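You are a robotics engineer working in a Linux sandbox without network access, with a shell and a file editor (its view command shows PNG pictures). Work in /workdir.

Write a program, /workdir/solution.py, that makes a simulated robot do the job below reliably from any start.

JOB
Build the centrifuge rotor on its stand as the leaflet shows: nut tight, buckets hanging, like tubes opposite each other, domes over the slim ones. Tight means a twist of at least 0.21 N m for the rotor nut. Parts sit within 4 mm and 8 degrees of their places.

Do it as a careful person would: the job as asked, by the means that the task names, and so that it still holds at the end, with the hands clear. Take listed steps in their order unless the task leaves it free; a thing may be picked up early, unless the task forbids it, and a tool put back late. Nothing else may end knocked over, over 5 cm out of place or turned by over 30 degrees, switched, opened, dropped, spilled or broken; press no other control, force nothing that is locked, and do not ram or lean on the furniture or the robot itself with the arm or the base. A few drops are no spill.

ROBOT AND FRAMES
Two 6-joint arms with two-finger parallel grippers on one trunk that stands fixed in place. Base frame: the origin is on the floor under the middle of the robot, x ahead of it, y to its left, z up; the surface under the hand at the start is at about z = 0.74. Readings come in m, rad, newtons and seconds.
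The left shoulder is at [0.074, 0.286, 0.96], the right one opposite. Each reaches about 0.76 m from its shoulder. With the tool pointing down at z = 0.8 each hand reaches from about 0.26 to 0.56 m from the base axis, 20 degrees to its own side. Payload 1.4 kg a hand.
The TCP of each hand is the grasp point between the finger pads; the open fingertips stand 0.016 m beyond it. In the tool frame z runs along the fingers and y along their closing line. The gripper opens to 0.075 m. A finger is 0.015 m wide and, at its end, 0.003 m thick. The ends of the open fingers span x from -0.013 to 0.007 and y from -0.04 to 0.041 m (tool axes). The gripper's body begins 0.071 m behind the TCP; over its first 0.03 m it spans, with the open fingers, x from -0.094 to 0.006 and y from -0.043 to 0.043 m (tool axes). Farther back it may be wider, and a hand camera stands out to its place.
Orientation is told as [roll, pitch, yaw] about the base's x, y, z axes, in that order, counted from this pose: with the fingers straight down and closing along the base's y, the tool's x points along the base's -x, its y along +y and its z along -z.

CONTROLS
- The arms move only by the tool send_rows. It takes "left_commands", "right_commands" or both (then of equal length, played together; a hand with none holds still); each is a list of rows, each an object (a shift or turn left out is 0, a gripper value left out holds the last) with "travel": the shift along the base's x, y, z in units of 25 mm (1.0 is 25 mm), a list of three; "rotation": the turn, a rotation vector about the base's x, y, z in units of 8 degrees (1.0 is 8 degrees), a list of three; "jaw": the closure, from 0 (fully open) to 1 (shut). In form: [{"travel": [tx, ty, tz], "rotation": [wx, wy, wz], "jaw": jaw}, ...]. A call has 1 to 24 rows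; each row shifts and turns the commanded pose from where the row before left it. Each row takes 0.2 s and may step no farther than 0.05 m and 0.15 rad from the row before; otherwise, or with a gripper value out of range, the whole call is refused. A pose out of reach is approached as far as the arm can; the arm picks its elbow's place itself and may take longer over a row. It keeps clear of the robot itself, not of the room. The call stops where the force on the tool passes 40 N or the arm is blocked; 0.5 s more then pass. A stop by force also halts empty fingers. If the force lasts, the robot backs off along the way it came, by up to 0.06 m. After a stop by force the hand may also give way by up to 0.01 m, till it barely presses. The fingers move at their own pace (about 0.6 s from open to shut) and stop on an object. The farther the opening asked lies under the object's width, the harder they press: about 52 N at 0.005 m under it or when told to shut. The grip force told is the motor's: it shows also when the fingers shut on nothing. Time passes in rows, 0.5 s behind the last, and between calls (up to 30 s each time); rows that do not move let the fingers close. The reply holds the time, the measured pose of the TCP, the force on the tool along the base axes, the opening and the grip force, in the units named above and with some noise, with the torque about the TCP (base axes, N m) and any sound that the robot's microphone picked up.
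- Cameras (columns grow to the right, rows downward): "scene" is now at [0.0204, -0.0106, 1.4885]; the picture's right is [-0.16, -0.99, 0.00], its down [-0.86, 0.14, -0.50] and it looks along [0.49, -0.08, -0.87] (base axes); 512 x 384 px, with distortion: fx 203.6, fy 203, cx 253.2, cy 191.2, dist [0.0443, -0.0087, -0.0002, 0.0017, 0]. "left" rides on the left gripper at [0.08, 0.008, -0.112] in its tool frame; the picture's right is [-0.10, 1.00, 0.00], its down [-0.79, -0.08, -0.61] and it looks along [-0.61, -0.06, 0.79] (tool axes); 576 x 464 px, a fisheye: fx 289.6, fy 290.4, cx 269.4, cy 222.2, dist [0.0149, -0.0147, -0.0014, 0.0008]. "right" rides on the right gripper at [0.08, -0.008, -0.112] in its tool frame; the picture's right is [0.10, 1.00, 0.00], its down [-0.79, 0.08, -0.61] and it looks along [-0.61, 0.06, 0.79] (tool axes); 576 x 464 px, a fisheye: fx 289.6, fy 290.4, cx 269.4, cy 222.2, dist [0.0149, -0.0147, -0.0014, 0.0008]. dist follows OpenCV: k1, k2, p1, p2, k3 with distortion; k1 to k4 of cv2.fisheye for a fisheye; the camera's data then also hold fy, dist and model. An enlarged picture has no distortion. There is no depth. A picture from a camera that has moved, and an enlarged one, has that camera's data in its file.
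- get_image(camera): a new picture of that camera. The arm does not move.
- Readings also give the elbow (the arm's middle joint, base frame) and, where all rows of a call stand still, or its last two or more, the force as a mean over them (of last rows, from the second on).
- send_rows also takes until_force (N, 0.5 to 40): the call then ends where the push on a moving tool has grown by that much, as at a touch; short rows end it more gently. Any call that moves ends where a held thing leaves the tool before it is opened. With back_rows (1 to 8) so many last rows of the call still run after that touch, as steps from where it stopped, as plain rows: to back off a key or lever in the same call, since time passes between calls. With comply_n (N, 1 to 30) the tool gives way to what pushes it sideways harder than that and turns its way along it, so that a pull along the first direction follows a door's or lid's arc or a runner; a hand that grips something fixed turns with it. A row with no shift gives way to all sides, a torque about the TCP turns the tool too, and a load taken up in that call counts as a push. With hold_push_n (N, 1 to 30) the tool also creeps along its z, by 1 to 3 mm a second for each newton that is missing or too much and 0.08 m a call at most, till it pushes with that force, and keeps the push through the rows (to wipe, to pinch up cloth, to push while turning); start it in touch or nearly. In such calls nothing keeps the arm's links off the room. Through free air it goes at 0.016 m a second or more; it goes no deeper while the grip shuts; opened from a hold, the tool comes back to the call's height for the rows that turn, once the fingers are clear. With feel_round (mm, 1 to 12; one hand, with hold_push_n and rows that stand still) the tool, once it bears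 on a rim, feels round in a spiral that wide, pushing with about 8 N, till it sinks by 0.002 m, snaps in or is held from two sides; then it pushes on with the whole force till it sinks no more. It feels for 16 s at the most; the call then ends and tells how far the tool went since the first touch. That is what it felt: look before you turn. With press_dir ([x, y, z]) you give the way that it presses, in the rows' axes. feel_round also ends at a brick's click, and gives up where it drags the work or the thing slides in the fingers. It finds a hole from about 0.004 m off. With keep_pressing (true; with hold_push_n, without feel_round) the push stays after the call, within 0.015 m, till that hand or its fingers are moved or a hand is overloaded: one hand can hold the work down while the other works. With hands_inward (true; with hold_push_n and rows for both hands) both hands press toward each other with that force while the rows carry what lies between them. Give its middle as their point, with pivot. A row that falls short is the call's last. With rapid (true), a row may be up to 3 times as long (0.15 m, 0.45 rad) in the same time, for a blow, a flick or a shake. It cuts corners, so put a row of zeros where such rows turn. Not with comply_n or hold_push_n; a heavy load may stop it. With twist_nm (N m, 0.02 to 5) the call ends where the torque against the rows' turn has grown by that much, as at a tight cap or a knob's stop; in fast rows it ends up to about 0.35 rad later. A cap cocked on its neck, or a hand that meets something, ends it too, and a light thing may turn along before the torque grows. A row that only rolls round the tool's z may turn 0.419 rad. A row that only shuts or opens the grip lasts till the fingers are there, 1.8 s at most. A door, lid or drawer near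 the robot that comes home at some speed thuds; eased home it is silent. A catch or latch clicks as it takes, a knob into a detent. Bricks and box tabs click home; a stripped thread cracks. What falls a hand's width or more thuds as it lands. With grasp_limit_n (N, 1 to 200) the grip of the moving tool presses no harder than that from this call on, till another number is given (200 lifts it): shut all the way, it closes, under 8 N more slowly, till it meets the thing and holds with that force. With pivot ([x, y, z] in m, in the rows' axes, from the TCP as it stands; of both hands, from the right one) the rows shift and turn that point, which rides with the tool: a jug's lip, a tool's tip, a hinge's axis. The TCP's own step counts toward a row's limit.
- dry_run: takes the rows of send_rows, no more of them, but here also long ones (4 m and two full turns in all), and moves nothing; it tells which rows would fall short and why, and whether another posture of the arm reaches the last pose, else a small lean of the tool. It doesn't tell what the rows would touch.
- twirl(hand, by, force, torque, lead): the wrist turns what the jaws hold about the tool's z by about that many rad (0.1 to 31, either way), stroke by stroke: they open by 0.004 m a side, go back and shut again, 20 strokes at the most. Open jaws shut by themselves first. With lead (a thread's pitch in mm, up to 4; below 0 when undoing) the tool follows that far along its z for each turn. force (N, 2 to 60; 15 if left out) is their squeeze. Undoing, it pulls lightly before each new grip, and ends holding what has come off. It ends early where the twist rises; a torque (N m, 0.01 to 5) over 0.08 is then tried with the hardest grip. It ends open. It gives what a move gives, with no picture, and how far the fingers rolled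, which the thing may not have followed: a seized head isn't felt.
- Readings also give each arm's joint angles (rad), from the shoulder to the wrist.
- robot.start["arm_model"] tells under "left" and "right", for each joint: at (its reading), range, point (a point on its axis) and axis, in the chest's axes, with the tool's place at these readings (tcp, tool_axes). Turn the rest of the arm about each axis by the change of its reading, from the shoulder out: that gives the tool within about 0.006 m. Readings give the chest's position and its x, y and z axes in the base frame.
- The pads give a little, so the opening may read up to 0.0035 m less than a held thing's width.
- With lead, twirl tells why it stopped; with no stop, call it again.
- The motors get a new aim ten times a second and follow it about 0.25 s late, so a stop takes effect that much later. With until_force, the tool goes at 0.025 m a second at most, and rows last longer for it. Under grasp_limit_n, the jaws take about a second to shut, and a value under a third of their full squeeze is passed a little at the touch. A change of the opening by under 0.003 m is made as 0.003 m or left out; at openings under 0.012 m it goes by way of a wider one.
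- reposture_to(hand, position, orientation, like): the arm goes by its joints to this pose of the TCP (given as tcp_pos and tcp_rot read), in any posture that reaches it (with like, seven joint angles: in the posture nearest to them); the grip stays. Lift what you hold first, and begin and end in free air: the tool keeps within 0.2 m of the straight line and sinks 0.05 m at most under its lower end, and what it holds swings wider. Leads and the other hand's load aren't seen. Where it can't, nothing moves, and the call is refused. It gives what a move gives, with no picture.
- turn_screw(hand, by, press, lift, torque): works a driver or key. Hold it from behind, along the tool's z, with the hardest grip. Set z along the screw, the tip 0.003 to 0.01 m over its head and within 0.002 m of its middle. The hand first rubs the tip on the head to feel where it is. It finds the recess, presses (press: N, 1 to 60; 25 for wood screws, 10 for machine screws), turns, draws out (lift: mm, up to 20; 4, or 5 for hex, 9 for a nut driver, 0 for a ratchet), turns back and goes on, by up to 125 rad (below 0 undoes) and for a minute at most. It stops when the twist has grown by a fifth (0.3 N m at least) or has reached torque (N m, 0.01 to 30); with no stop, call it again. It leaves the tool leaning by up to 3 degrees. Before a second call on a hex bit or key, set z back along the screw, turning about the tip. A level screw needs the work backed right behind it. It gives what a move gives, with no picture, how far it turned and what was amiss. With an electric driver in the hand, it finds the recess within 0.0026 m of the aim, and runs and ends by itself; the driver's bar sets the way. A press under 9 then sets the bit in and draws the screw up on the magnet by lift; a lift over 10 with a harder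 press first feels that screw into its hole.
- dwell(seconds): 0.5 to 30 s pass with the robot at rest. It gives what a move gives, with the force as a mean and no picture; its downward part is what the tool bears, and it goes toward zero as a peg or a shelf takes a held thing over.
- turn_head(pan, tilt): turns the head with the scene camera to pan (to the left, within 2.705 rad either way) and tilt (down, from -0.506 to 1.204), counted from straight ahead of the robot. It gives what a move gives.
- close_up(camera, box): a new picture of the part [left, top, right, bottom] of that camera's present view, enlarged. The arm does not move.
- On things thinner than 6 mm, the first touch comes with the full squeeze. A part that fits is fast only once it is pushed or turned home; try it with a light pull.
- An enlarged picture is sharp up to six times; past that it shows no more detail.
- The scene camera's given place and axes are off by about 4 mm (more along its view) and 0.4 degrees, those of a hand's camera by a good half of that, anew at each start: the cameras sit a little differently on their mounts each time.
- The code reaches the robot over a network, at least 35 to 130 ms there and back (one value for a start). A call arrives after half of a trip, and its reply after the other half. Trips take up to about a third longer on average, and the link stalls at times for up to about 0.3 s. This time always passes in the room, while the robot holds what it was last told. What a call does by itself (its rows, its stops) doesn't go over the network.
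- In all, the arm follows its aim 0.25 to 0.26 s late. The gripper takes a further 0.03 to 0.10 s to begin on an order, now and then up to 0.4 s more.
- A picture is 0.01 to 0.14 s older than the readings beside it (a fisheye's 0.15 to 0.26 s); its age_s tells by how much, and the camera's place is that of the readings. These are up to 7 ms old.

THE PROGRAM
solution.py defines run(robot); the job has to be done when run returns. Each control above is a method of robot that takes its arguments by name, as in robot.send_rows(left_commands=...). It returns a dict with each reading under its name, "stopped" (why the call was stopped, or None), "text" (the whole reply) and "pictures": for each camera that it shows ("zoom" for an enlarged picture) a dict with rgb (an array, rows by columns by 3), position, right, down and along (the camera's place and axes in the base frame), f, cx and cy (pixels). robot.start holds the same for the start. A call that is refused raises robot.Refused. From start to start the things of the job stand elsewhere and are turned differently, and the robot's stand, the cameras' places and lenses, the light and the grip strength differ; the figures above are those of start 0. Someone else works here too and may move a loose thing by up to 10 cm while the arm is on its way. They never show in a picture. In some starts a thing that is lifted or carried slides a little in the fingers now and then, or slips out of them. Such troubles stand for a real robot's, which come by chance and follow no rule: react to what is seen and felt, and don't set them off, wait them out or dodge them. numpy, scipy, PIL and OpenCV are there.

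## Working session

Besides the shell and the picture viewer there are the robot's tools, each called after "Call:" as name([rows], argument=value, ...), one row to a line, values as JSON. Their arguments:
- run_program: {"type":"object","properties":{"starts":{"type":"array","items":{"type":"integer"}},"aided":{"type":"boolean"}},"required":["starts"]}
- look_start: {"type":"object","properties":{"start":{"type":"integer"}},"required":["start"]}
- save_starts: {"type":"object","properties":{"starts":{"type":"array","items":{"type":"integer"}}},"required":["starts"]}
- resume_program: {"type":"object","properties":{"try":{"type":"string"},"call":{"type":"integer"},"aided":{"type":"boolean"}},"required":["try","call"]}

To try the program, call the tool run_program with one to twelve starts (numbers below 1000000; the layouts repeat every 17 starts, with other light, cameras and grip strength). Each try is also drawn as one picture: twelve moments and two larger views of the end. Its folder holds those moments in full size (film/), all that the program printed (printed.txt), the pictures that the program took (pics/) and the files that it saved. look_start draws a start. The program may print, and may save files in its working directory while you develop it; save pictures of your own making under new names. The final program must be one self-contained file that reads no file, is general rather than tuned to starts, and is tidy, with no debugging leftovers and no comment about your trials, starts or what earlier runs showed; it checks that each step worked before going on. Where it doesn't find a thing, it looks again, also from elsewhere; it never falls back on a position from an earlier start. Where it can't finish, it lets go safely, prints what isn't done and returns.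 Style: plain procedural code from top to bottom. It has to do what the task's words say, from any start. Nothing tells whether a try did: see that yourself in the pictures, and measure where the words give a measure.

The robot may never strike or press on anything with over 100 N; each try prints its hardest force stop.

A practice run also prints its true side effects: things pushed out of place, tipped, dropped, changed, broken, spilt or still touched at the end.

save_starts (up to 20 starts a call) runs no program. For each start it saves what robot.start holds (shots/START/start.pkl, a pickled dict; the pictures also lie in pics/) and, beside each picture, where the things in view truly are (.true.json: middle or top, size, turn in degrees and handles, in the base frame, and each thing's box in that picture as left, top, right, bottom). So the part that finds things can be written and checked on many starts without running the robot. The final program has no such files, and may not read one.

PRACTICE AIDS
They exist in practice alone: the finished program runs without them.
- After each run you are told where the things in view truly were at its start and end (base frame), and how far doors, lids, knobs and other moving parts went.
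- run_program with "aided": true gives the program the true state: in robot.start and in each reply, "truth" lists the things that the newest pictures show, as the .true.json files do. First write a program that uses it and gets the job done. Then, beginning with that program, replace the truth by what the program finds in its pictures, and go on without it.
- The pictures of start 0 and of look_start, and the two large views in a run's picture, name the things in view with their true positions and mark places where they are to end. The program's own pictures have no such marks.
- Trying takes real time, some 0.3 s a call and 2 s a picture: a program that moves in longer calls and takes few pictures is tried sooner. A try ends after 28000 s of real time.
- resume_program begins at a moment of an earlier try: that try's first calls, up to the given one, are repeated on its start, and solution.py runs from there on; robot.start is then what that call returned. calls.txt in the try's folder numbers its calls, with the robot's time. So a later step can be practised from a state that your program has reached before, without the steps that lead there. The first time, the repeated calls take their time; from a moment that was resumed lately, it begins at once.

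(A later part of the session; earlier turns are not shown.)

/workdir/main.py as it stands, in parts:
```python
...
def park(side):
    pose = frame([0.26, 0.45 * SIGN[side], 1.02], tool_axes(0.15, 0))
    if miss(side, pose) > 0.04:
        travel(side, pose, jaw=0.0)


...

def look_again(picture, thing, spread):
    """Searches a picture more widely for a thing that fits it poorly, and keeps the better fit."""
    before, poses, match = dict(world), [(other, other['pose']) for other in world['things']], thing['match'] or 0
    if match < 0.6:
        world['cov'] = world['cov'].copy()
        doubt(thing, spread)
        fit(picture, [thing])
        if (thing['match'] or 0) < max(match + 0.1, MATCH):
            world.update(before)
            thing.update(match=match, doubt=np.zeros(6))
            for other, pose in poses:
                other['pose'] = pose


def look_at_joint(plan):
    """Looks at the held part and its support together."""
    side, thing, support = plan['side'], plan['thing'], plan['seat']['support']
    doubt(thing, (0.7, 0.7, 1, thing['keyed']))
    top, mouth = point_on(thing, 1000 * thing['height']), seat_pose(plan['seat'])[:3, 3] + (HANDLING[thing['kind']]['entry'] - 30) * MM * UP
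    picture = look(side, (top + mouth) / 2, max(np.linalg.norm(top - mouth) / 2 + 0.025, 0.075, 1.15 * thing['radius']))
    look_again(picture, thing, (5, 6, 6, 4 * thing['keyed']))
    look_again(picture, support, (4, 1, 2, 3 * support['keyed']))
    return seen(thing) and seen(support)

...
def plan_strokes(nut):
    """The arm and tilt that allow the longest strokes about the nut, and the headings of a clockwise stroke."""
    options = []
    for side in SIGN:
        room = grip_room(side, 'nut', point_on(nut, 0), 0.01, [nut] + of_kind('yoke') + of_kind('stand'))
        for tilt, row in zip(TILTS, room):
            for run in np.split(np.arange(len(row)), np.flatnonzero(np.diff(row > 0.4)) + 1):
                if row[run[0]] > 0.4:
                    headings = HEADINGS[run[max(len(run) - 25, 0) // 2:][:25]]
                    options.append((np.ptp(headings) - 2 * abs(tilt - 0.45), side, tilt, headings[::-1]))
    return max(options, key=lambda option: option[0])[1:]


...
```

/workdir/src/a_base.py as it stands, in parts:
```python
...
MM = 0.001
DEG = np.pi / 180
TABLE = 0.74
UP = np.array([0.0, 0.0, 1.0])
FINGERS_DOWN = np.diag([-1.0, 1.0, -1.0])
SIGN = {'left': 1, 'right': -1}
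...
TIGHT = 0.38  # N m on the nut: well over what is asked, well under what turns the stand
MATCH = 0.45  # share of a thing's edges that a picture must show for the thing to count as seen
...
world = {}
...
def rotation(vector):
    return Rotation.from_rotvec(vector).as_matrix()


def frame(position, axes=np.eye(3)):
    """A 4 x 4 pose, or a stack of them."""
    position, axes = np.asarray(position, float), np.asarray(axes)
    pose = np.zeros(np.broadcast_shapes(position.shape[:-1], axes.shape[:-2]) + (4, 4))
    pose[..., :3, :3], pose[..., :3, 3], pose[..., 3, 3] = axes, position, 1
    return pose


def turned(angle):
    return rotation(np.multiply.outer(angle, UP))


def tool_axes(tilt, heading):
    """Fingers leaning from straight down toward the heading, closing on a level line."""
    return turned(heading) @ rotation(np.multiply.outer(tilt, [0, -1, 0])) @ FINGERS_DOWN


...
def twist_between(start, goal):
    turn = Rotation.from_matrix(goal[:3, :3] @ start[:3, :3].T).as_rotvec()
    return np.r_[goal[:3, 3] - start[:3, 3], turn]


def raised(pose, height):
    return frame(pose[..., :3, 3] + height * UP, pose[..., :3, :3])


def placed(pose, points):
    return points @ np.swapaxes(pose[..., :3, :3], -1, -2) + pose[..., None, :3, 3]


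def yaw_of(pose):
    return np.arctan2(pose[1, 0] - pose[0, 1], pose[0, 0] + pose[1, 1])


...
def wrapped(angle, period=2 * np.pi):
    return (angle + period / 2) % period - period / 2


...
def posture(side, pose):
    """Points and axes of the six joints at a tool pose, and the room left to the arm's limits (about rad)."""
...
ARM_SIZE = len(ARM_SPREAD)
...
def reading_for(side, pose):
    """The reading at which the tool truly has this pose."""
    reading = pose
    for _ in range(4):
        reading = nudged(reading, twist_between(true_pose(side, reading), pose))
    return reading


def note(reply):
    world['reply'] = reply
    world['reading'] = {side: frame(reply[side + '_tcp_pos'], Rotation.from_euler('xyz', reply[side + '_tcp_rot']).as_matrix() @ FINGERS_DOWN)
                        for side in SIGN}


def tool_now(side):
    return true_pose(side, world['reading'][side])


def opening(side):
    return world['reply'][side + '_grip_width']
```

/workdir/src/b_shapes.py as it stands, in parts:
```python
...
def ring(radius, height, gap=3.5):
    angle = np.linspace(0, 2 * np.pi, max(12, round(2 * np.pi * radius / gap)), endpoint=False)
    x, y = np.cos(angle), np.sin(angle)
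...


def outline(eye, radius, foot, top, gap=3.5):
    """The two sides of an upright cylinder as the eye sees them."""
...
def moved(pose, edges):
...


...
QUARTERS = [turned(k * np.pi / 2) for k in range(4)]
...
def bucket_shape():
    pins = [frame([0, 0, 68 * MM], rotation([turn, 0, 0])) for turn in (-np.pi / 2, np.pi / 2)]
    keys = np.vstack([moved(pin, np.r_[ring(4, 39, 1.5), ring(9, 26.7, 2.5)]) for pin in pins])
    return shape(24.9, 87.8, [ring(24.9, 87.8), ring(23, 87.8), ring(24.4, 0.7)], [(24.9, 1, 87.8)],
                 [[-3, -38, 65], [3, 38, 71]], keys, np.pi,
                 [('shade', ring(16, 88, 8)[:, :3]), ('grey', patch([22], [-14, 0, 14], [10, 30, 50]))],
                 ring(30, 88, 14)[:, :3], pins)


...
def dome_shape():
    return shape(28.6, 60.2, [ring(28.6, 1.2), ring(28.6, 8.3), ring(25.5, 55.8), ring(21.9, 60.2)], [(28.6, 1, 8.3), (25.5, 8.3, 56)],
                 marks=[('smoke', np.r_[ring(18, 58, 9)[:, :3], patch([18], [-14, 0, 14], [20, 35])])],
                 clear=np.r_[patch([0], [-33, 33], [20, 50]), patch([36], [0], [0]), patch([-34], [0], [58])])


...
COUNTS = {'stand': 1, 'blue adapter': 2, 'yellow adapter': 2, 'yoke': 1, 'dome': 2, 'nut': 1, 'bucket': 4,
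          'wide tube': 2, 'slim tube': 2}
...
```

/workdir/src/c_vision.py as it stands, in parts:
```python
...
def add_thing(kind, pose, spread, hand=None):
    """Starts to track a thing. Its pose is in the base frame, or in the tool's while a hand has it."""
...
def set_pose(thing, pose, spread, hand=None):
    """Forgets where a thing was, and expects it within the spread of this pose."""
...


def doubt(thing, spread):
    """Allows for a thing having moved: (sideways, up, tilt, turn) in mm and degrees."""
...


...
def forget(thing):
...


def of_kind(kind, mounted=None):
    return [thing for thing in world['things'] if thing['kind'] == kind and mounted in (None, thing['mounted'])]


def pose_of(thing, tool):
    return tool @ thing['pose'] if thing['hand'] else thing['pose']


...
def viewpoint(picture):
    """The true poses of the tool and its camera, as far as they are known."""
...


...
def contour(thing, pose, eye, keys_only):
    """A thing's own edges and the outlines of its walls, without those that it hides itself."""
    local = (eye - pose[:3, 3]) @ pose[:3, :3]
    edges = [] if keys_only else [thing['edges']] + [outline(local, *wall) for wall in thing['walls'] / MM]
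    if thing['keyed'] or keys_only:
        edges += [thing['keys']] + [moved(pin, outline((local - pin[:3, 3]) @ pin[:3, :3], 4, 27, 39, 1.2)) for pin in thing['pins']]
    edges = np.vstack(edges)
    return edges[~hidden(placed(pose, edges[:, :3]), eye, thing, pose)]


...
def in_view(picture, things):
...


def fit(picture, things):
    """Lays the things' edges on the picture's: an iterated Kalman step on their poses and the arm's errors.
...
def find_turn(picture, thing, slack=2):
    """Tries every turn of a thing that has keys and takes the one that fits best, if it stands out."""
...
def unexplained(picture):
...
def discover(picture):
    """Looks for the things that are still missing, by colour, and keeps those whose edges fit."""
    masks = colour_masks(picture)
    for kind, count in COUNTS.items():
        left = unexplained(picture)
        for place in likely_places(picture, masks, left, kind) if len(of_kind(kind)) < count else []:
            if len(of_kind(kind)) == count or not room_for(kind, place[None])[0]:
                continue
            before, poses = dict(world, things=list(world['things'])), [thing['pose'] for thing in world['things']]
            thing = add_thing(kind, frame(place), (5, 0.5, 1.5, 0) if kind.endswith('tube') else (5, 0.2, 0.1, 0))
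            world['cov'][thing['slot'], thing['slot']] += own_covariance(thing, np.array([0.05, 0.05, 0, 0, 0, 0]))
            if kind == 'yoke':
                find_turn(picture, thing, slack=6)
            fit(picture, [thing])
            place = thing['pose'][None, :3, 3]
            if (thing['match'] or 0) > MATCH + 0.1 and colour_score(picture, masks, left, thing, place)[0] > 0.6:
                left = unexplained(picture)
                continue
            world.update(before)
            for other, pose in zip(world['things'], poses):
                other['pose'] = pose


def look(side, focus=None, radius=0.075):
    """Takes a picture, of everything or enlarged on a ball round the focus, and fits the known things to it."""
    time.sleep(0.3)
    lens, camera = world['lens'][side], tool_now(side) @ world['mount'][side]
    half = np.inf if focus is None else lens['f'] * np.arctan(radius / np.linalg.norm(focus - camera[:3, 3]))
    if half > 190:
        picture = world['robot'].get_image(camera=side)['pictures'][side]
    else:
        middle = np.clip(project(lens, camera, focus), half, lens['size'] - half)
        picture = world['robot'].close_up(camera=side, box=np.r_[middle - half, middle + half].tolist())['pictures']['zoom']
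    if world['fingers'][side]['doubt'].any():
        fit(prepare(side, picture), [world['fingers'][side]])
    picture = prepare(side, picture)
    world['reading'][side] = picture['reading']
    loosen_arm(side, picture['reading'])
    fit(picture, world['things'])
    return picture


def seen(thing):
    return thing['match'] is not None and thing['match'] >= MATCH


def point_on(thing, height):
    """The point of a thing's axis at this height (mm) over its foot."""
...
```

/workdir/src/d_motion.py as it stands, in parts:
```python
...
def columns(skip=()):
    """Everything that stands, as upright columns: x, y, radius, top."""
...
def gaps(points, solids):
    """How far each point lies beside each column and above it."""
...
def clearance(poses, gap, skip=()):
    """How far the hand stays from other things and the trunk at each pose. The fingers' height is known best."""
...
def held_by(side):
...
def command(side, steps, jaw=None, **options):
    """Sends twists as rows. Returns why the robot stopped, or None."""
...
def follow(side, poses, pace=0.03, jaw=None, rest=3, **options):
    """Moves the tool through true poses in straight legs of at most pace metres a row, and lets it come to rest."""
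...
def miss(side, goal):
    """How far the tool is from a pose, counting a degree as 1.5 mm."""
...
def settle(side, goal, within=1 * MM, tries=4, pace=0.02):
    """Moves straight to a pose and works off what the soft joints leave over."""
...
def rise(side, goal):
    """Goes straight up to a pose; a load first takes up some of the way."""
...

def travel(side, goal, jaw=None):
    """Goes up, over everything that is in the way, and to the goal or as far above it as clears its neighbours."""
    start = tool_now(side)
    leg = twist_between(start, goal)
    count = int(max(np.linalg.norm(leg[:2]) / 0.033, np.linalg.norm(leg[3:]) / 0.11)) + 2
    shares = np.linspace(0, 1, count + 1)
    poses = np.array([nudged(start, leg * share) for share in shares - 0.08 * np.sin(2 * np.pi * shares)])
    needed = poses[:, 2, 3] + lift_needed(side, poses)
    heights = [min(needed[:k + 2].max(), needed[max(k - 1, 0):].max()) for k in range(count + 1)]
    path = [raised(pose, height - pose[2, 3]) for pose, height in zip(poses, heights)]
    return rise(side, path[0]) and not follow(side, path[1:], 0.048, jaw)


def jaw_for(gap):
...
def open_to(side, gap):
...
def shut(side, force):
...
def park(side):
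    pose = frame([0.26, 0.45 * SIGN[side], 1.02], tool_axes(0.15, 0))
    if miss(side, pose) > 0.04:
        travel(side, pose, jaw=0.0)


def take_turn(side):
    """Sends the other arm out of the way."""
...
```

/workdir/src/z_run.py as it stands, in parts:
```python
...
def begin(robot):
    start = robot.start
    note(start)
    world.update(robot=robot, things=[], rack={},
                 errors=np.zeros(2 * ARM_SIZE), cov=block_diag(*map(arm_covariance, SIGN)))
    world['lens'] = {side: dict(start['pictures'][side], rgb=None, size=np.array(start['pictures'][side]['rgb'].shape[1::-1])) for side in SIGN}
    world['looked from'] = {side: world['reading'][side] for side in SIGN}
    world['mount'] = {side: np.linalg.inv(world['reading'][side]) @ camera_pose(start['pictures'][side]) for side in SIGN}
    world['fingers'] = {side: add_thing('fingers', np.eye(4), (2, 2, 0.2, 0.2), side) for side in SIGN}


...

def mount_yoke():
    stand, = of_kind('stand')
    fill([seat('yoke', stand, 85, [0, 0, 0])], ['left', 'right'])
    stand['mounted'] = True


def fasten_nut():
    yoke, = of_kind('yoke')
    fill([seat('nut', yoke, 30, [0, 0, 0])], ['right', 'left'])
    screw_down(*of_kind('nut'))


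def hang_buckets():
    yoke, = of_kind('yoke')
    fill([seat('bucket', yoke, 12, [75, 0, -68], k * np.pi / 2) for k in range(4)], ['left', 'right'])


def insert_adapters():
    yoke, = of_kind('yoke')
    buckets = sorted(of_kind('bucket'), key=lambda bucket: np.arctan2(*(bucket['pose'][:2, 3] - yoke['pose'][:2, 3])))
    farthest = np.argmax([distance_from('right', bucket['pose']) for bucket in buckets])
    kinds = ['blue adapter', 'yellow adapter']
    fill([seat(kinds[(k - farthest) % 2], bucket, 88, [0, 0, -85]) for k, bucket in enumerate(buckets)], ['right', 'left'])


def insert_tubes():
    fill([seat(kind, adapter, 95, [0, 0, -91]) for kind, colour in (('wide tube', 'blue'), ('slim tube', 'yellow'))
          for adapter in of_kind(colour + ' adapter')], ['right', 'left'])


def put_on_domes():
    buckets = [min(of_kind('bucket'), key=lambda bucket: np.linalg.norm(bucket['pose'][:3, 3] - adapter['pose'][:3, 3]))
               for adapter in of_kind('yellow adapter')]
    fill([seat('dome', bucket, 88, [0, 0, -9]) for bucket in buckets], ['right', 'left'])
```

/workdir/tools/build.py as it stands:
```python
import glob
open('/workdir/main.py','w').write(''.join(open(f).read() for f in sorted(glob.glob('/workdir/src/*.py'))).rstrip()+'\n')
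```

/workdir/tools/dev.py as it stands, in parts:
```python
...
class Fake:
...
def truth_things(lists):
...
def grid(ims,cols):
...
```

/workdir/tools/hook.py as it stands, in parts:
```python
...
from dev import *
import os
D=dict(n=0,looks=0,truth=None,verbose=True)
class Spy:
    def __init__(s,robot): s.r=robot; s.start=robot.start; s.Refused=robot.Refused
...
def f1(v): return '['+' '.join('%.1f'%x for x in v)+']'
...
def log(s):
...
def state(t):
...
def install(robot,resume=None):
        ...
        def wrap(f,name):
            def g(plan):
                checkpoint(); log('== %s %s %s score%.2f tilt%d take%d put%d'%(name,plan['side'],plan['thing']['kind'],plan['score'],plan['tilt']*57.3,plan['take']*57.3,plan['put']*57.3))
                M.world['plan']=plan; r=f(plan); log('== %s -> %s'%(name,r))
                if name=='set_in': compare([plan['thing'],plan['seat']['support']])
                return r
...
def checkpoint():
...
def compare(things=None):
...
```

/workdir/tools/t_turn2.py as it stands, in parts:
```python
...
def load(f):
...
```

```bash
cd /workdir; python - <<'EOF'
def sub(p,a,b,n=1):
    s=open('/workdir/src/'+p).read(); assert a in s,(p,a); open('/workdir/src/'+p,'w').write(s.replace(a,b))
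sub('b_shapes.py',"[ring(24.9, 87.8), ring(23, 87.8), ring(24.4, 0.7)]","[ring(24.9, 87.8, 5), ring(23, 87.8, 1.8), ring(24.4, 0.7, 5)]")
sub('b_shapes.py',"ring(25.5, 55.8), ring(21.9, 60.2)","ring(25.5, 55.8, 8), ring(21.9, 60.2)")
sub('c_vision.py','''    edges = [] if keys_only else [thing['edges']] + [outline(local, *wall) for wall in thing['walls'] / MM]
    if thing['keyed'] or keys_only:
        edges += [thing['keys']] + [moved(pin, outline((local - pin[:3, 3]) @ pin[:3, :3], 4, 27, 39, 1.2)) for pin in thing['pins']]
    edges = np.vstack(edges)
''','''    pins = [moved(pin, outline((local - pin[:3, 3]) @ pin[:3, :3], 4, 27, 39, 1.2)) for pin in thing['pins']]
    edges = np.vstack([thing['keys']] + pins)
    if not keys_only:
        keys = [edges[::2 if pins else 1]] if thing['keyed'] else []
        edges = np.vstack([thing['edges']] + [outline(local, *wall) for wall in thing['walls'] / MM] + keys)
''')
sub('a_base.py','''    world['reading'] = {side: frame(reply[side + '_tcp_pos'], Rotation.from_euler('xyz', reply[side + '_tcp_rot']).as_matrix() @ FINGERS_DOWN)
                        for side in SIGN}
''','''    for side in SIGN:
        axes = Rotation.from_euler('xyz', reply[side + '_tcp_rot']).as_matrix() @ FINGERS_DOWN
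        world['reading'][side] = frame(reply[side + '_tcp_pos'] + axes @ world['bias'][side], axes)
''')
sub('c_vision.py','''    world['reading'][side] = picture['reading']
''','''    world['bias'][side] += 0.15 * (np.linalg.inv(world['reading'][side]) @ picture['reading'])[:3, 3]
    world['reading'][side] = picture['reading']
''')
sub('c_vision.py','''def of_kind(kind''','''def known(thing):
    return any(other is thing for other in world['things'])


def of_kind(kind''')
sub('c_vision.py','''def pose_of(thing, tool):''','''def snapshot():
    return world['errors'].copy(), world['cov'].copy(), [(thing, dict(thing)) for thing in world['things']]


def restore(state):
    world.update(errors=state[0], cov=state[1], things=[thing for thing, _ in state[2]])
    for thing, contents in state[2]:
        thing.update(contents)


def pose_of(thing, tool):''')
sub('c_vision.py',"            before, poses = dict(world, things=list(world['things'])), [thing['pose'] for thing in world['things']]\n","            before = snapshot()\n")
sub('c_vision.py','''                left = unexplained(picture)
                continue
            world.update(before)
            for other, pose in zip(world['things'], poses):
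                other['pose'] = pose
''','''                left = unexplained(picture)
            else:
                restore(before)
''')
sub('c_vision.py','''def seen(thing):''','''def look_again(picture, thing, spread):
    """Searches a picture more widely for a thing that fits it poorly, and keeps the better fit."""
    before, match = snapshot(), thing['match'] or 0
    if match < 0.62:
        doubt(thing, spread)
        fit(picture, [thing])
        if (thing['match'] or 0) < max(match + 0.1, MATCH + 0.1):
            restore(before)


def look_at(side, thing, spread):
    """An enlarged look at one thing, which may have moved by the spread."""
    picture = look(side, point_on(thing, 700 * thing['height']), max(0.08, 1.15 * thing['radius']))
    look_again(picture, thing, spread)
    return picture


def missed(thing):
    """Whether the last picture should have shown a thing and did not."""
    return thing['match'] is not None and thing['match'] < MATCH


def seen(thing):''')
sub('z_run.py','''    note(start)
    world.update(robot=robot, things=[], rack={},
                 errors=np.zeros(2 * ARM_SIZE), cov=block_diag(*map(arm_covariance, SIGN)))
''','''    world.update(robot=robot, things=[], rack={}, reading={}, bias={side: np.zeros(3) for side in SIGN},
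                 errors=np.zeros(2 * ARM_SIZE), cov=block_diag(*map(arm_covariance, SIGN)))
    note(start)
''')
EOF
cat > src/e_plan.py <<'EOF'
# ---------------------------------------------------------------- choosing a grip

# Per part: its width at the grip and the fingertips' height over its foot (mm), and the squeeze (N).
GRIPS = {'yoke': (42, 19.5, 200), 'nut': (31, 4.5, 30), 'bucket': (50, 77.5, 40), 'dome': (51, 38, 20),
         'yellow adapter': (42.8, 81, 30), 'blue adapter': (42.8, 81, 30), 'slim tube': (21.6, 103, 20), 'wide tube': (34.6, 103, 20)}
TILTS = np.arange(8, 62, 4) * DEG
HEADINGS = np.arange(-150, 151, 5) * DEG


def make_seat(kind, support, over, offset, entry, release=1, turn=0):
    """Where a part belongs, in mm: upright, at an offset from a point on the axis of its support.

    The part first meets the support at the entry's height over the seat, and is let go at the release's.
    """
    return dict(kind=kind, support=support, over=over, offset=np.array(offset, float), entry=entry, release=release, turn=turn)


def seat_pose(seat):
    yaw = yaw_of(seat['support']['pose']) + seat['turn']
    return frame(point_on(seat['support'], seat['over']) + turned(yaw) @ seat['offset'] * MM, turned(yaw))


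def gap_for(kind):
    return (GRIPS[kind][0] + 15) * MM


def grip_pose(kind, foot, tilt, heading):
    """The fingers' pose round a part that stands upright on this foot point."""
    axes = tool_axes(tilt, heading)
    tip = foot + np.multiply.outer(GRIPS[kind][1] * MM + 5 * MM * np.sin(tilt), UP)
    return frame(tip - axes @ [1 * MM, 0, 16 * MM], axes)


def all_grips(kind, foot):
    return grip_pose(kind, foot, *(grid.ravel() for grid in np.meshgrid(TILTS, HEADINGS, indexing='ij')))


def outward(side, point):
    return np.arctan2(point[1] - 0.3 * SIGN[side], point[0] - 0.06)


def distance_from(side, pose):
    return np.hypot(pose[0, 3] - 0.06, pose[1, 3] - 0.3 * SIGN[side])


def grip_room(side, kind, foot, lift, skip):
    """For each tilt and heading: 1 where the hand has ample reach and room, from the grip up to the lift; 0 at the limit."""
    poses, usual = all_grips(kind, foot), grip_pose(kind, foot, 0.6, outward(side, foot))
    offset = twist_between(usual, reading_for(side, usual))
    readings = frame(poses[:, :3, 3] + offset[:3], rotation(offset[3:]) @ poses[:, :3, :3])
    room = np.minimum(posture(side, readings)[2], posture(side, raised(readings, lift))[2]) / 0.3
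    some = room > -0.3
    room[some] = np.minimum(room[some], clearance(poses[some], gap_for(kind), skip) / 0.015)
    return np.minimum(room, 1).reshape(len(TILTS), -1)


def grip_scores(side, kind, foot, lift, skip):
    """The room, less a little for an unusual tilt or heading."""
    return grip_room(side, kind, foot, lift, skip) - 0.08 * (HEADINGS - outward(side, foot)) ** 2 - 0.25 * abs(TILTS[:, None] - 0.4)


def view_blocked(side, thing):
    """For each tilt and heading: whether other things hide a thing's top from the hand that comes down on it."""
    eyes = (raised(all_grips(thing['kind'], thing['pose'][:3, 3]), 0.02) @ world['mount'][side])[:, None, :3, 3]
    top = point_on(thing, 1000 * thing['height'])
    beside, above = gaps(top + (eyes - top) * np.linspace(0.2, 1, 6)[:, None], columns([thing]))
    return (np.maximum(beside, above) < 4 * MM).any((1, 2)).reshape(len(TILTS), -1)


def take_scores(side, thing):
    foot, near = thing['pose'][:3, 3], columns([thing])
    near = near[np.linalg.norm(near[:, :2] - foot[:2], axis=1) - near[:, 2] < thing['radius'] + 0.04]
    lift = max(near[:, 3].max() + 0.015 - foot[2], 0.04)
    return grip_scores(side, thing['kind'], foot, lift, [thing]) - 0.35 * view_blocked(side, thing)


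def plan_grip(side, thing, seat):
    """The tilt and the headings for taking a thing and for setting it into its seat that leave the most room."""
    goal, take = seat_pose(seat), take_scores(side, thing)
    put = grip_scores(side, thing['kind'], goal[:3, 3], (seat['entry'] + 15) * MM, [thing])
    turn = HEADINGS - HEADINGS[:, None]
    score = np.minimum(take[:, :, None], put[:, None]) + 0.2 * (take[:, :, None] + put[:, None]) - 9 * (abs(turn) > 2.8)
    if thing['period']:
        score -= 9 * (abs(wrapped(turn - yaw_of(goal) + yaw_of(thing['pose']), thing['period'])) > 2.6 * DEG)
    tilt, first, second = np.unravel_index(score.argmax(), score.shape)
    return dict(side=side, thing=thing, seat=seat, score=score.max(), tilt=TILTS[tilt], take=HEADINGS[first], put=HEADINGS[second])


def plan_move(thing, seat):
    """A plan for the nearer arm, or for the other one if that has more room."""
    near, far = sorted(SIGN, key=lambda side: distance_from(side, thing['pose']))
    plan = plan_grip(near, thing, seat)
    return plan if plan['score'] > 0.3 else max(plan, plan_grip(far, thing, seat), key=lambda plan: plan['score'])


def urgency(plan):
    """Far seats and far parts come first, so that the hand need not pass over the near ones."""
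    far = 3 * distance_from(plan['side'], seat_pose(plan['seat'])) + distance_from(plan['side'], plan['thing']['pose'])
    return min(plan['score'], 0.8) + 0.1 * plan['score'] + far


EOF
cat > src/f_steps.py <<'EOF'
# ---------------------------------------------------------------- finding the parts

# Where a hand goes to look over the table: x, y to its own side, z, tilt, heading to its own side.
LOOKOUTS = [(0.31, 0.28, 1.04, 0.25, 0), (0.33, 0.12, 1.02, 0.3, -0.5), (0.40, 0.27, 1.04, 0.6, 0),
            (0.28, 0.27, 0.99, 0.05, 0), (0.33, 0.44, 1.03, 0.3, -0.3), (0.40, 0.15, 1.03, 0.5, 0.4)]


class Unfinished(Exception):
    """The job cannot be taken further."""


def loose(thing):
    return not thing['hand'] and not thing['mounted']


def review(side):
    """Looks over the table: drops the loose things that are not where they were, and adds those that are new."""
    picture = look(side)
    eye = viewpoint(picture)[1][:3, 3]
    near = [thing for thing in world['things'] if loose(thing) and np.linalg.norm(point_on(thing, 50) - eye) < 0.45]
    doubtful = [thing for thing, edges in in_view(picture, near) if missed(thing) and len(edges) > 0.4 * len(thing['edges'])]
    for thing in doubtful:
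        look_at(side, thing, (6, 0.2, 0.1, 3 * thing['keyed']))
        if missed(thing):
            forget(thing)
    discover(look(side) if doubtful else picture)
    for thing in [thing for thing in world['things'] if seen(thing) and loose(thing)]:
        if thing['kind'].endswith('tube'):
            world['rack'][thing['slot'].start] = [*thing['pose'][:2, 3], 0.038, TABLE + 0.063]
        if thing['period'] and not thing['keyed'] and np.linalg.norm(point_on(thing, 70) - eye) < 0.55:
            enlarged = look(side, point_on(thing, 70), 0.08)
            if seen(thing):
                find_turn(enlarged, thing)
                fit(enlarged, [thing])


def ready(kind):
    return [thing for thing in of_kind(kind) if thing['keyed'] or not thing['period']]


def search(kinds, sides):
    """Looks from one place after another till all things of these kinds are known."""
    for x, y, z, tilt, heading in LOOKOUTS:
        for side in sides:
            if all(len(ready(kind)) == COUNTS[kind] for kind in kinds):
                return
            take_turn(side)
            travel(side, frame([x, y * SIGN[side], z], tool_axes(tilt, heading * SIGN[side])), 0.075)
            review(side)


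def find_stand(sides):
    search(['stand'], sides)
    if not ready('stand'):
        raise Unfinished('the stand was not found')
    return ready('stand')[0]


# ---------------------------------------------------------------- taking a part

def holds(side, kind):
    return -5 < opening(side) / MM - GRIPS[kind][0] < 2


def close_in(side, thing, tilt, heading, heights):
    """Brings the open fingers down round a thing, looking at it from each height (mm). False if it is not there."""
    def goal(height):
        pose = grip_pose(thing['kind'], point_on(thing, 1000 * thing['height']) - thing['height'] * UP, tilt, heading)
        return raised(pose, height * MM) @ np.linalg.inv(world['fingers'][side]['pose'])

    for height in heights:
        settle(side, goal(height), tries=1)
        look_at(side, thing, (4, 0.5, 0.5, 2 * thing['keyed']))
        if missed(thing):
            return False
    return settle(side, goal(0), 1.2 * MM)


def grasp(side, thing):
    """Shuts the fingers on a thing and tracks it in the hand from here on."""
    shut(side, GRIPS[thing['kind']][2])
    if not holds(side, thing['kind']):
        open_to(side, gap_for(thing['kind']))
        return False
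    set_pose(thing, np.linalg.inv(tool_now(side)) @ thing['pose'], (1.5, 1.5, 1.5, 2 * thing['keyed']), side)
    thing['mounted'] = False
    return True


def back_off(side, height=0.04):
    follow(side, [raised(tool_now(side), height)], 0.02)


def take(plan):
    side, thing, tilt, heading = (plan[key] for key in ('side', 'thing', 'tilt', 'take'))
    depth = thing['height'] / MM - GRIPS[thing['kind']][1]
    take_turn(side)
    arrived = travel(side, raised(grip_pose(thing['kind'], thing['pose'][:3, 3], tilt, heading), (depth + 45) * MM), gap_for(thing['kind']))
    review(side)
    if not arrived or not known(thing) or not known(plan['seat']['support']):
        return False
    if take_scores(side, thing)[TILTS == tilt, HEADINGS == heading][0] < min(plan['score'] / 1.4 - 0.35, 0.2):
        return False
    if close_in(side, thing, tilt, heading, (depth + 12, 2)) and grasp(side, thing):
        return True
    back_off(side, (depth + 40) * MM)
    forget(thing)
    return False


# ---------------------------------------------------------------- setting a part in

def carry_pose(plan, height):
    """The tool's pose that has the held part upright and this high (mm) over its seat."""
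    thing, goal = plan['thing'], seat_pose(plan['seat'])
    back = np.linalg.inv(thing['pose'])
    yaw = plan['put'] - np.arctan2(-back[0, 1], back[1, 1])
    if thing['period']:
        yaw -= wrapped(yaw - yaw_of(goal), thing['period'])
    return frame(goal[:3, 3] + height * MM * UP, turned(yaw)) @ back


def off_seat(thing, seat, height=0):
    """How far a part is from its seat: sideways at this height over its foot and upward (mm), and its lean (degrees)."""
    foot, goal = point_on(thing, 0), seat_pose(seat)[:3, 3]
    lean = np.arccos(min((point_on(thing, 1000) - foot)[2], 1))
    return np.linalg.norm((point_on(thing, height) - goal)[:2]) / MM, (foot - goal)[2] / MM, lean / DEG


def look_at_joint(plan):
    """Looks at the held part and its support together. False if one of them is not where it should be."""
    side, thing, seat = plan['side'], plan['thing'], plan['seat']
    doubt(thing, (0.7, 0.7, 1, thing['keyed']))
    top, low = point_on(thing, 1000 * thing['height']), seat_pose(seat)[:3, 3] + (seat['entry'] - 30) * MM * UP
    picture = look(side, (top + low) / 2, max(np.linalg.norm(top - low) / 2 + 0.025, 0.075, 1.15 * thing['radius']))
    look_again(picture, thing, (5, 6, 6, 4 * thing['keyed']))
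    look_again(picture, seat['support'], (4, 1, 1, 2 * seat['support']['keyed']))
    return seen(thing) and not missed(seat['support'])


def line_up(plan):
    """Brings the held part to just over the mouth of its seat."""
    side, thing, seat = plan['side'], plan['thing'], plan['seat']

    def there(height, tolerance):
        sideways, up, lean = off_seat(thing, seat)
        return sideways < tolerance and lean < 1.5 * tolerance and -3 < up - height < 5

    for step, (height, tolerance) in enumerate(((16, 3), (8, 0.9), (5, 1), (5, 1.4), (5, 1.8), (5, 2.2))):
        for _ in range(4):
            if there(seat['entry'] + height, tolerance) or follow(side, [carry_pose(plan, seat['entry'] + height)], 0.02):
                break
        if not holds(side, thing['kind']):
            return False
        if look_at_joint(plan) and step and there(seat['entry'] + height, tolerance + 0.3):
            return True
    return False


def wiggle(side):
    """Circles a little, so that a part that bears on a rim slides off it into the hole."""
    angles = np.arange(17) * np.pi / 4
    radii = 5 * MM * np.sin(np.linspace(0, np.pi, 17)) ** 0.7
    path = np.c_[radii * np.cos(angles), radii * np.sin(angles), np.zeros((17, 4))]
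    return command(side, list(np.diff(path, axis=0)) + [np.zeros(6)] * 3)


def lower(plan):
    """Lowers the held part into its seat; past the mouth the seat guides it. False if something holds it up."""
    side, thing, seat = plan['side'], plan['thing'], plan['seat']
    behind, wiggled = 0, False
    while (height := off_seat(thing, seat)[1]) > seat['release'] + 1.5:
        step = min(height - seat['release'], 8 if height > seat['entry'] - 10 else 24)
        goal = carry_pose(plan, height - step) if height > seat['entry'] else raised(tool_now(side), -step * MM)
        if follow(side, [goal], 0.008):
            return False
        behind = max(behind + step - height + off_seat(thing, seat)[1], 0)
        if behind > 7:
            if wiggled or wiggle(side):
                return height < seat['release'] + 3
            behind, wiggled = behind / 2, True
    return True


def sits(thing, seat):
    sideways, up, lean = off_seat(thing, seat, 700 * thing['height'])
    return not missed(thing) and sideways < 4 and abs(up) < 3.5 and lean < 6


def let_go(side, thing, seat):
    """Opens the fingers, draws back and sees whether the part then sits in its seat."""
    yaw = yaw_of(tool_now(side) @ thing['pose'])
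    open_to(side, gap_for(thing['kind']))
    set_pose(thing, frame(seat_pose(seat)[:3, 3], turned(yaw)), (1.5, 2, 1.5, 2 * thing['keyed']))
    for height in (0.04, 0.03):
        back_off(side, height)
        look_at(side, thing, (5, 8, 8, 4 * thing['keyed']))
        if sits(thing, seat):
            return True
    return False


def set_in(plan):
    """Carries the held part to its seat. False if it was lost on the way or does not sit there."""
    side, thing, seat = plan['side'], plan['thing'], plan['seat']
    for _ in range(5):
        arrived = travel(side, carry_pose(plan, seat['entry'] + 25))
        if arrived and holds(side, thing['kind']) and line_up(plan) and lower(plan):
            look_at_joint(plan)
            if holds(side, thing['kind']) and off_seat(thing, seat)[1] < seat['release'] + 3.5:
                return let_go(side, thing, seat)
        if not holds(side, thing['kind']):
            forget(thing)
            return False
        if missed(seat['support']) and loose(seat['support']):
            forget(seat['support'])
            review(side)
            seat['support'] = find_stand([side])
    raise Unfinished(f"the {thing['kind']} does not go into its place")


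def filled(seat):
    return any(np.linalg.norm(thing['pose'][:3, 3] - seat_pose(seat)[:3, 3]) < 0.03 for thing in of_kind(seat['kind'], True))


def fill(seats, sides):
    """Puts a part of the right kind into each of the seats."""
    for _ in range(len(seats) + 6):
        empty = [seat for seat in seats if not filled(seat)]
        if not empty:
            return
        search({seat['kind'] for seat in empty}, sides)
        if not known(empty[0]['support']):
            empty[0]['support'] = find_stand(sides)
        plans = [plan_move(thing, seat) for seat in empty for thing in ready(seat['kind']) if loose(thing)]
        if not plans:
            raise Unfinished(f"a {empty[0]['kind']} was not found")
        plan = max(plans, key=urgency)
        if take(plan):
            plan['thing']['mounted'] = set_in(plan)
    if not all(map(filled, seats)):
        raise Unfinished(f"a {seats[0]['kind']} could not be put into its place")


# ---------------------------------------------------------------- making room

def room_beside_rotor(places):
    """How far places on the table lie from where the yoke's arms and the buckets will be."""
    ends = placed(of_kind('stand')[0]['pose'], np.array(QUARTERS)[:, :, 0] * 0.072)
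    return np.linalg.norm(places[..., None, :2] - ends[:, :2], axis=-1).min(-1) - 0.044


def free_seat(thing):
    """A spot on the table, between other loose parts, that has much room round it and is not far from the thing."""
    stand, = of_kind('stand')
    parts = np.array([other['pose'][:3, 3] for other in world['things'] if loose(other) and other is not stand])
    spots = np.vstack([(share * parts + (1 - share) * parts[:, None]).reshape(-1, 3) for share in (0, 0.2, 0.35, 0.5)])
    room = np.minimum(gaps(spots, columns([thing])[:-1])[0].min(1), room_beside_rotor(spots) - 0.015)
    spot = spots[np.argmax(np.minimum(room, 0.07) - 0.05 * np.linalg.norm(spots - point_on(thing, 0), axis=1))]
    return make_seat(thing['kind'], stand, 0, (spot - point_on(stand, 0)) @ stand['pose'][:3, :3] * [1, 1, 0] / MM, 4, 0)


def make_room():
    """Moves the loose parts aside that stand where the rotor will reach."""
    for _ in range(4):
        find_stand(['left', 'right'])
        close = [thing for thing in world['things'] if loose(thing) and thing['kind'] in ('yellow adapter', 'blue adapter', 'dome', 'bucket')
                 and room_beside_rotor(thing['pose'][:3, 3]) < thing['radius'] + 6 * MM]
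        if not close:
            return
        plan = plan_move(close[0], free_seat(close[0]))
        if take(plan):
            set_in(plan)


# ---------------------------------------------------------------- the nut

def plan_strokes(nut):
    """The arm and tilt that allow the longest strokes about the nut, and the headings of a clockwise stroke."""
    options = []
    for side in SIGN:
        room = grip_room(side, 'nut', point_on(nut, 0), 0.01, [nut] + of_kind('yoke') + of_kind('stand'))
        for tilt, row in zip(TILTS, room):
            for run in np.split(np.arange(len(row)), np.flatnonzero(np.diff(row > 0.4)) + 1):
                if row[run[0]] > 0.4:
                    headings = HEADINGS[run[max(len(run) - 27, 0) // 2:][:27]]
                    options.append((np.ptp(headings) - 2 * abs(tilt - 0.45), side, tilt, headings))
    if not options:
        raise Unfinished('no hand can turn the nut')
    _, side, tilt, headings = max(options, key=lambda option: option[0])
    return side, tilt, np.linspace(headings[-1], headings[0], int(np.ptp(headings) / 0.13) + 2)


def grip_nut(side, nut, tilt, headings, force):
    """Swings the open fingers back round the nut to the start of a stroke and shuts them."""
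    foot = point_on(of_kind('yoke')[0], 30)
    foot[2] = max(point_on(nut, 1)[2], foot[2] + 3 * MM)
    poses = grip_pose('nut', foot, tilt, headings) @ np.linalg.inv(world['fingers'][side]['pose'])
    follow(side, poses[np.argmin([miss(side, pose) for pose in poses])::-1])
    if not settle(side, poses[0], 1.8 * MM, tries=3):
        return False
    shut(side, force)
    return holds(side, 'nut')


def about_stud(side, angles):
    """The tool's present pose turned clockwise about the stud by each angle, and a little lower."""
    axis = point_on(of_kind('yoke')[0], 30)
    return frame(axis - np.outer(angles, UP) * 0.4 * MM, turned(-angles)) @ frame(-axis) @ tool_now(side)


def tighten(side, sweep):
    """Turns on in small steps till the torque has risen enough. Returns the torque."""
    torques = [0]
    for pose in about_stud(side, np.arange(3 * DEG, sweep, 3 * DEG)):
        if follow(side, [pose], rest=4):
            break
        torques.append(world['reply'][side + '_torque'][2])
        if min(torques[-2:]) > TIGHT or torques[-1] > TIGHT + 0.12:
            break
    return torques[-1]


def screw_down(nut):
    """Runs the nut down stroke by stroke, and tightens it once it lies on the hub."""
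    yoke, = of_kind('yoke')
    side, tilt, headings = plan_strokes(nut)
    middle = headings[len(headings) // 2]
    take_turn(side)
    travel(side, raised(grip_pose('nut', point_on(nut, 0), tilt, middle), 0.05), gap_for('nut'))
    if not close_in(side, nut, tilt, middle, (25, 6)):
        raise Unfinished('the nut is not on its stud')
    stopped, torque = False, 0
    for _ in range(int(60 / np.ptp(headings))):
        last = stopped and (point_on(nut, 0) - point_on(yoke, 30))[2] < 1.5 * MM
        if grip_nut(side, nut, tilt, headings, 200 if last else 20):
            if last:
                torque = tighten(side, np.ptp(headings))
            else:
                stopped = follow(side, about_stud(side, headings[0] - headings[1:]), rest=0, twist_nm=0.25 if stopped else 0.14)
        open_to(side, 0.042)
        doubt(nut, (0.3, 0.5, 0.5, 0))
        doubt(yoke, (0.2, 0.1, 0.1, 0.3))
        look(side, point_on(nut, 5), 0.06)
        if torque > TIGHT:
            back_off(side)
            print(f'The nut is tightened with {torque:.2f} N m.')
            return
    raise Unfinished('the nut does not get tight')


EOF
python - <<'EOF'
def sub(p,a,b,n=1):
    s=open('/workdir/src/'+p).read(); assert a in s,(p,a); open('/workdir/src/'+p,'w').write(s.replace(a,b))
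sub('d_motion.py','def travel(side, goal, jaw=None):','def travel(side, goal, gap=None):')
sub('d_motion.py','''to the goal or as far above it as clears its neighbours."""
''','''to the goal or as far above it as clears its neighbours.

    Empty fingers open to the gap on the way.
    """
''')
sub('d_motion.py',"    return rise(side, path[0]) and not follow(side, path[1:], 0.048, jaw)","    jaw = None if gap is None or held_by(side) else jaw_for(gap)\n    return rise(side, path[0]) and not follow(side, path[1:], 0.048, jaw)")
sub('d_motion.py',"travel(side, pose, jaw=0.0)","travel(side, pose, 0.075)")
s=open('/workdir/src/z_run.py').read()
s=s[:s.index('def mount_yoke')]+'''def mount_yoke():
    make_room()
    fill([make_seat('yoke', find_stand(['left', 'right']), 85, [0, 0, 0], entry=44)], ['left', 'right'])
    of_kind('stand')[0]['mounted'] = True


def fasten_nut():
    fill([make_seat('nut', of_kind('yoke')[0], 37, [0, 0, 0], entry=7, release=0)], ['right', 'left'])
    screw_down(of_kind('nut')[0])


def hang_buckets():
    make_room()
    fill([make_seat('bucket', of_kind('yoke')[0], 12, [75, 0, -67.3], entry=73, turn=k * np.pi / 2) for k in range(4)], ['left', 'right'])


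def insert_adapters():
    """Like adapters go into opposite buckets; the pair that is harder to reach gets no domes later."""
    middle = of_kind('yoke')[0]['pose'][:2, 3]
    buckets = sorted(of_kind('bucket'), key=lambda bucket: np.arctan2(*(bucket['pose'][:2, 3] - middle)))
    farthest = np.argmax([distance_from('right', bucket['pose']) for bucket in buckets])
    kinds = ['blue adapter', 'yellow adapter']
    fill([make_seat(kinds[(k - farthest) % 2], bucket, 88, [0, 0, -82.7], entry=83, release=4)
          for k, bucket in enumerate(buckets)], ['right', 'left'])


def insert_tubes():
    fill([make_seat(kind, adapter, 95, [0, 0, -88.9], entry=89)
          for kind, holder in (('wide tube', 'blue adapter'), ('slim tube', 'yellow adapter')) for adapter in of_kind(holder)], ['right', 'left'])


def put_on_domes():
    buckets = [min(of_kind('bucket'), key=lambda bucket: np.linalg.norm(bucket['pose'][:3, 3] - tube['pose'][:3, 3]))
               for tube in of_kind('slim tube')]
    fill([make_seat('dome', bucket, 88, [0, 0, -10], entry=47) for bucket in buckets], ['right', 'left'])
'''
open('/workdir/src/z_run.py','w').write(s)
s=open('/workdir/tools/hook.py').read()
s=s.replace("if name=='set_in': compare([plan['thing'],plan['seat']['support']])","if name=='set_in': log('   OFF %s %s match %s'%(plan['thing']['kind'],f1(M.off_seat(plan['thing'],plan['seat'],700*plan['thing']['height'])),plan['thing']['match'])); compare([plan['thing'],plan['seat']['support']])")
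s=s.replace("log('== %s %s %s score","log('== %s c%d %s %s score").replace("%(name,plan['side'],plan['thing']['kind']","%(name,D['n'],plan['side'],plan['thing']['kind']")
s=s.replace("import os\n","import os\ncv2.setNumThreads(1)\n")
open('/workdir/tools/hook.py','w').write(s)
EOF
python tools/build.py
cat > tools/t_plan.py <<'EOF'
from dev import *
import json
def truth(s):
    return truth_things([json.load(open(f'/workdir/shots/{s}/pics/000_{c}.true.json'))['things'] for c in('scene','left','right')])
def take(p): return True
def set_in(p):
    out.append('%s%s%.1f/%d'%('*' if p['seat']['entry']==4 else '',p['thing']['kind'][:2],p['score'],round(p['tilt']*57.3))); p['thing'].update(pose=M.seat_pose(p['seat']))
    if p['seat']['entry']==4: out.append(str((p['thing']['pose'][:2,3]*1e3).round()))
    return True
def screw(nut):
    side,tilt,h=M.plan_strokes(nut); out.append('[%s%d %d]'%(side[0],tilt*57.3,np.ptp(h)*57.3))
M.take=take; M.set_in=set_in; M.screw_down=screw; M.search=lambda *a:None
for s in range(17):
    d=pickle.load(open(f'/workdir/shots/{s}/start.pkl','rb')); M.begin(Fake(d)); W=M.world
    for k,T in truth(s): t=M.add_thing(k,T,(0.4,0.2,0.05,0.5)); t['keyed']=bool(t['period'])
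    M.add_thing('nut',M.frame([.39,-.15,.74]),(1,1,1,1))
    W['rack']={i:[*t['pose'][:2,3],.038,.803] for i,t in enumerate(W['things']) if t['kind'].endswith('tube')}
    out=[];t0=time.time()
    for f in (M.mount_yoke,M.fasten_nut,M.hang_buckets,M.insert_adapters,M.insert_tubes,M.put_on_domes): f()
    print(s,'%.0fs'%(time.time()-t0),' '.join(out))
EOF
python tools/t_plan.py
```

```text
0 5s yo1.3/32 nu0.2/24 [r28 130] bu1.1/60 bu1.2/48 bu1.3/40 bu1.4/24 bl0.4/40 ye0.5/28 ye0.5/24 bl0.5/24 wi1.2/48 sl1.3/40 sl1.3/36 wi1.4/28 do1.3/36 do1.4/24
1 5s *bl1.4/24 [ 410. -407.] yo1.3/36 nu-0.0/24 [r24 130] bu1.1/60 bu1.1/60 bu1.3/32 bu1.4/28 bl0.5/28 ye0.5/24 ye0.5/24 bl0.5/24 wi1.3/44 sl1.3/40 sl1.3/40 wi1.3/32 do1.4/28 do1.4/24
2 5s yo1.3/36 nu0.4/52 [r24 130] bu1.0/60 bu1.1/48 bu1.3/28 bu1.3/28 bl0.5/32 ye0.5/24 ye0.5/24 bl0.5/24 wi1.3/40 sl1.3/40 sl1.3/36 wi1.4/28 do1.4/28 do1.4/24
3 5s *bl1.3/32 [ 612. -178.] yo1.3/32 nu0.6/16 [r24 130] bu0.8/48 bu1.3/36 bu1.3/32 bu1.3/24 bl0.5/32 ye0.5/28 ye0.5/24 bl0.5/24 wi1.3/44 sl1.3/36 sl1.3/32 wi1.4/24 do1.3/32 do1.4/24
4 5s yo1.3/36 nu0.4/32 [r24 130] bu1.3/44 bu1.0/52 bu1.3/40 bu1.3/36 ye0.5/24 bl0.5/28 ye0.5/24 bl0.5/24 wi1.3/40 sl1.3/36 sl1.4/28 wi1.4/24 do1.3/32 do1.4/24
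5 5s yo1.3/32 nu0.2/32 [r24 130] bu1.1/48 bu1.3/40 bu1.3/32 bu1.3/24 bl0.5/28 ye0.5/24 ye0.5/24 bl0.5/24 wi1.3/40 sl1.3/36 sl1.3/32 wi1.4/24 do1.3/32 do1.4/24
6 5s *bl1.4/24 [ 369. -375.] yo1.3/32 nu0.8/24 [r32 130] bu0.8/48 bu1.3/40 bu1.3/36 bu1.4/24 ye0.5/36 bl0.4/40 ye0.5/24 bl0.5/24 wi1.2/48 sl1.3/44 sl1.3/36 wi1.4/28 do1.3/40 do1.4/24
7 4s yo1.3/40 nu0.5/32 [r24 130] bu0.8/56 bu0.8/60 bu1.3/32 bu1.3/32 bl0.5/32 ye0.5/28 ye0.5/24 bl0.5/24 wi1.3/44 sl1.3/44 sl1.3/40 wi1.3/36 do1.3/32 do1.4/20
8 4s yo1.3/40 nu1.4/24 [r24 130] bu1.2/48 bu1.3/40 bu0.6/52 bu1.3/28 bl0.5/36 ye0.5/24 ye0.5/24 bl0.5/24 wi1.3/44 sl1.3/40 sl1.3/36 wi1.3/32 do1.3/32 do1.4/24
9 4s yo1.3/36 nu-0.2/12 [r24 130] bu1.0/52 bu1.0/48 bu1.3/32 bu1.3/28 bl0.5/36 ye0.5/24 ye0.5/24 bl0.5/24 wi1.2/48 sl1.3/40 sl1.3/36 wi1.3/32 do1.3/32 do1.4/28
10 4s yo1.3/32 nu0.4/32 [r28 130] bu1.2/48 bu1.1/48 bu1.4/28 bu1.4/24 ye0.5/28 bl0.4/40 ye0.5/24 bl0.5/24 wi1.2/48 sl1.3/40 sl1.3/40 wi1.3/32 do1.3/36 do1.4/28
11 5s yo1.3/28 nu1.4/28 [r24 130] bu1.2/44 bu1.2/44 bu1.3/32 bu1.4/28 ye0.5/28 bl0.5/36 ye0.5/24 bl0.5/24 wi1.3/44 sl1.3/40 sl1.4/28 wi1.4/24 do1.3/32 do1.4/24
12 5s yo1.3/36 nu0.7/28 [r24 130] bu1.0/52 bu1.2/56 bu1.3/32 bu1.4/28 bl0.5/36 ye0.5/28 ye0.5/24 bl0.5/24 wi1.3/44 sl1.3/36 sl1.3/32 wi1.4/24 do1.3/32 do1.3/24
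13 4s yo1.3/40 nu0.6/20 [r28 130] bu1.3/44 bu1.3/40 bu0.6/52 bu1.2/36 bl0.5/36 ye0.5/32 ye0.5/24 bl0.5/24 wi1.2/48 sl1.3/40 sl1.3/36 wi1.3/28 do1.3/36 do1.4/24
14 5s *bl1.4/24 [ 463. -218.] *ye1.4/24 [ 584. -194.] yo1.3/32 nu1.0/20 [r24 130] bu1.2/48 bu1.2/52 bu1.4/28 bu1.4/24 ye0.5/28 bl0.5/36 ye0.5/24 bl0.5/24 wi1.2/48 sl1.3/40 sl1.3/32 wi1.4/24 do1.3/32 do1.4/24
15 5s yo1.3/44 nu0.6/32 [r24 130] bu1.2/52 bu1.3/44 bu1.3/36 bu0.2/52 bl0.5/32 ye0.5/32 ye0.5/24 bl0.5/24 sl1.3/40 wi1.3/40 sl1.3/32 wi1.4/24 do1.3/36 do1.4/24
16 5s yo1.3/32 nu0.8/24 [r28 130] bu1.2/44 bu1.0/48 bu1.4/28 bu1.4/24 bl0.4/40 ye0.5/32 ye0.5/24 bl0.5/24 wi1.2/48 sl1.3/40 sl1.3/32 wi1.4/28 do1.3/36 do1.4/28
```

```bash
cd /workdir; python - <<'EOF'
def sub(p,a,b,n=1):
    s=open('/workdir/src/'+p).read(); assert a in s,(p,a); open('/workdir/src/'+p,'w').write(s.replace(a,b))
sub('e_plan.py',"thing['kind'], goal[:3, 3], (seat['entry'] + 15) * MM, [thing])","thing['kind'], goal[:3, 3] + (seat['release'] + 1) * MM * UP, (seat['entry'] + 15) * MM, [thing])")
sub('f_steps.py',"""    spot = spots[np.argmax(np.minimum(room, 0.07) - 0.05 * np.linalg.norm(spots - point_on(thing, 0), axis=1))]
""","""    effort = 0.05 * np.linalg.norm(spots - point_on(thing, 0), axis=1) + (spots[:, 0] - 0.5).clip(0)
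    spot = spots[np.argmax(np.minimum(room, 0.07) - effort)]
""")
EOF
python tools/build.py; /usr/bin/time -v python tools/t_plan.py 2>&1 | grep '^[1346] \|^14 \|Maximum res'; free -m
cat > solution.py <<'EOF'
import sys; sys.path.insert(0,'/workdir/tools')
from hook import *
import resource,traceback
def run(robot):
    install(robot)
    try:
        for step in (M.survey,M.mount_yoke,M.fasten_nut,M.hang_buckets,M.insert_adapters,M.insert_tubes,M.put_on_domes):
            checkpoint(); log('#### '+step.__name__); step()
        for side in M.SIGN: M.park(side)
        print('DONE')
    except Exception as e:
        log(traceback.format_exc()); print('FAIL',step.__name__,repr(e))
    checkpoint(); compare(); log('rss %d cpu %.0f'%(resource.getrusage(0).ru_maxrss/1024,time.process_time()))
EOF
```

```text
               total        used        free      shared  buff/cache   available
Mem:            3984         334        3361          13         515        3650
Swap:              0           0           0
```

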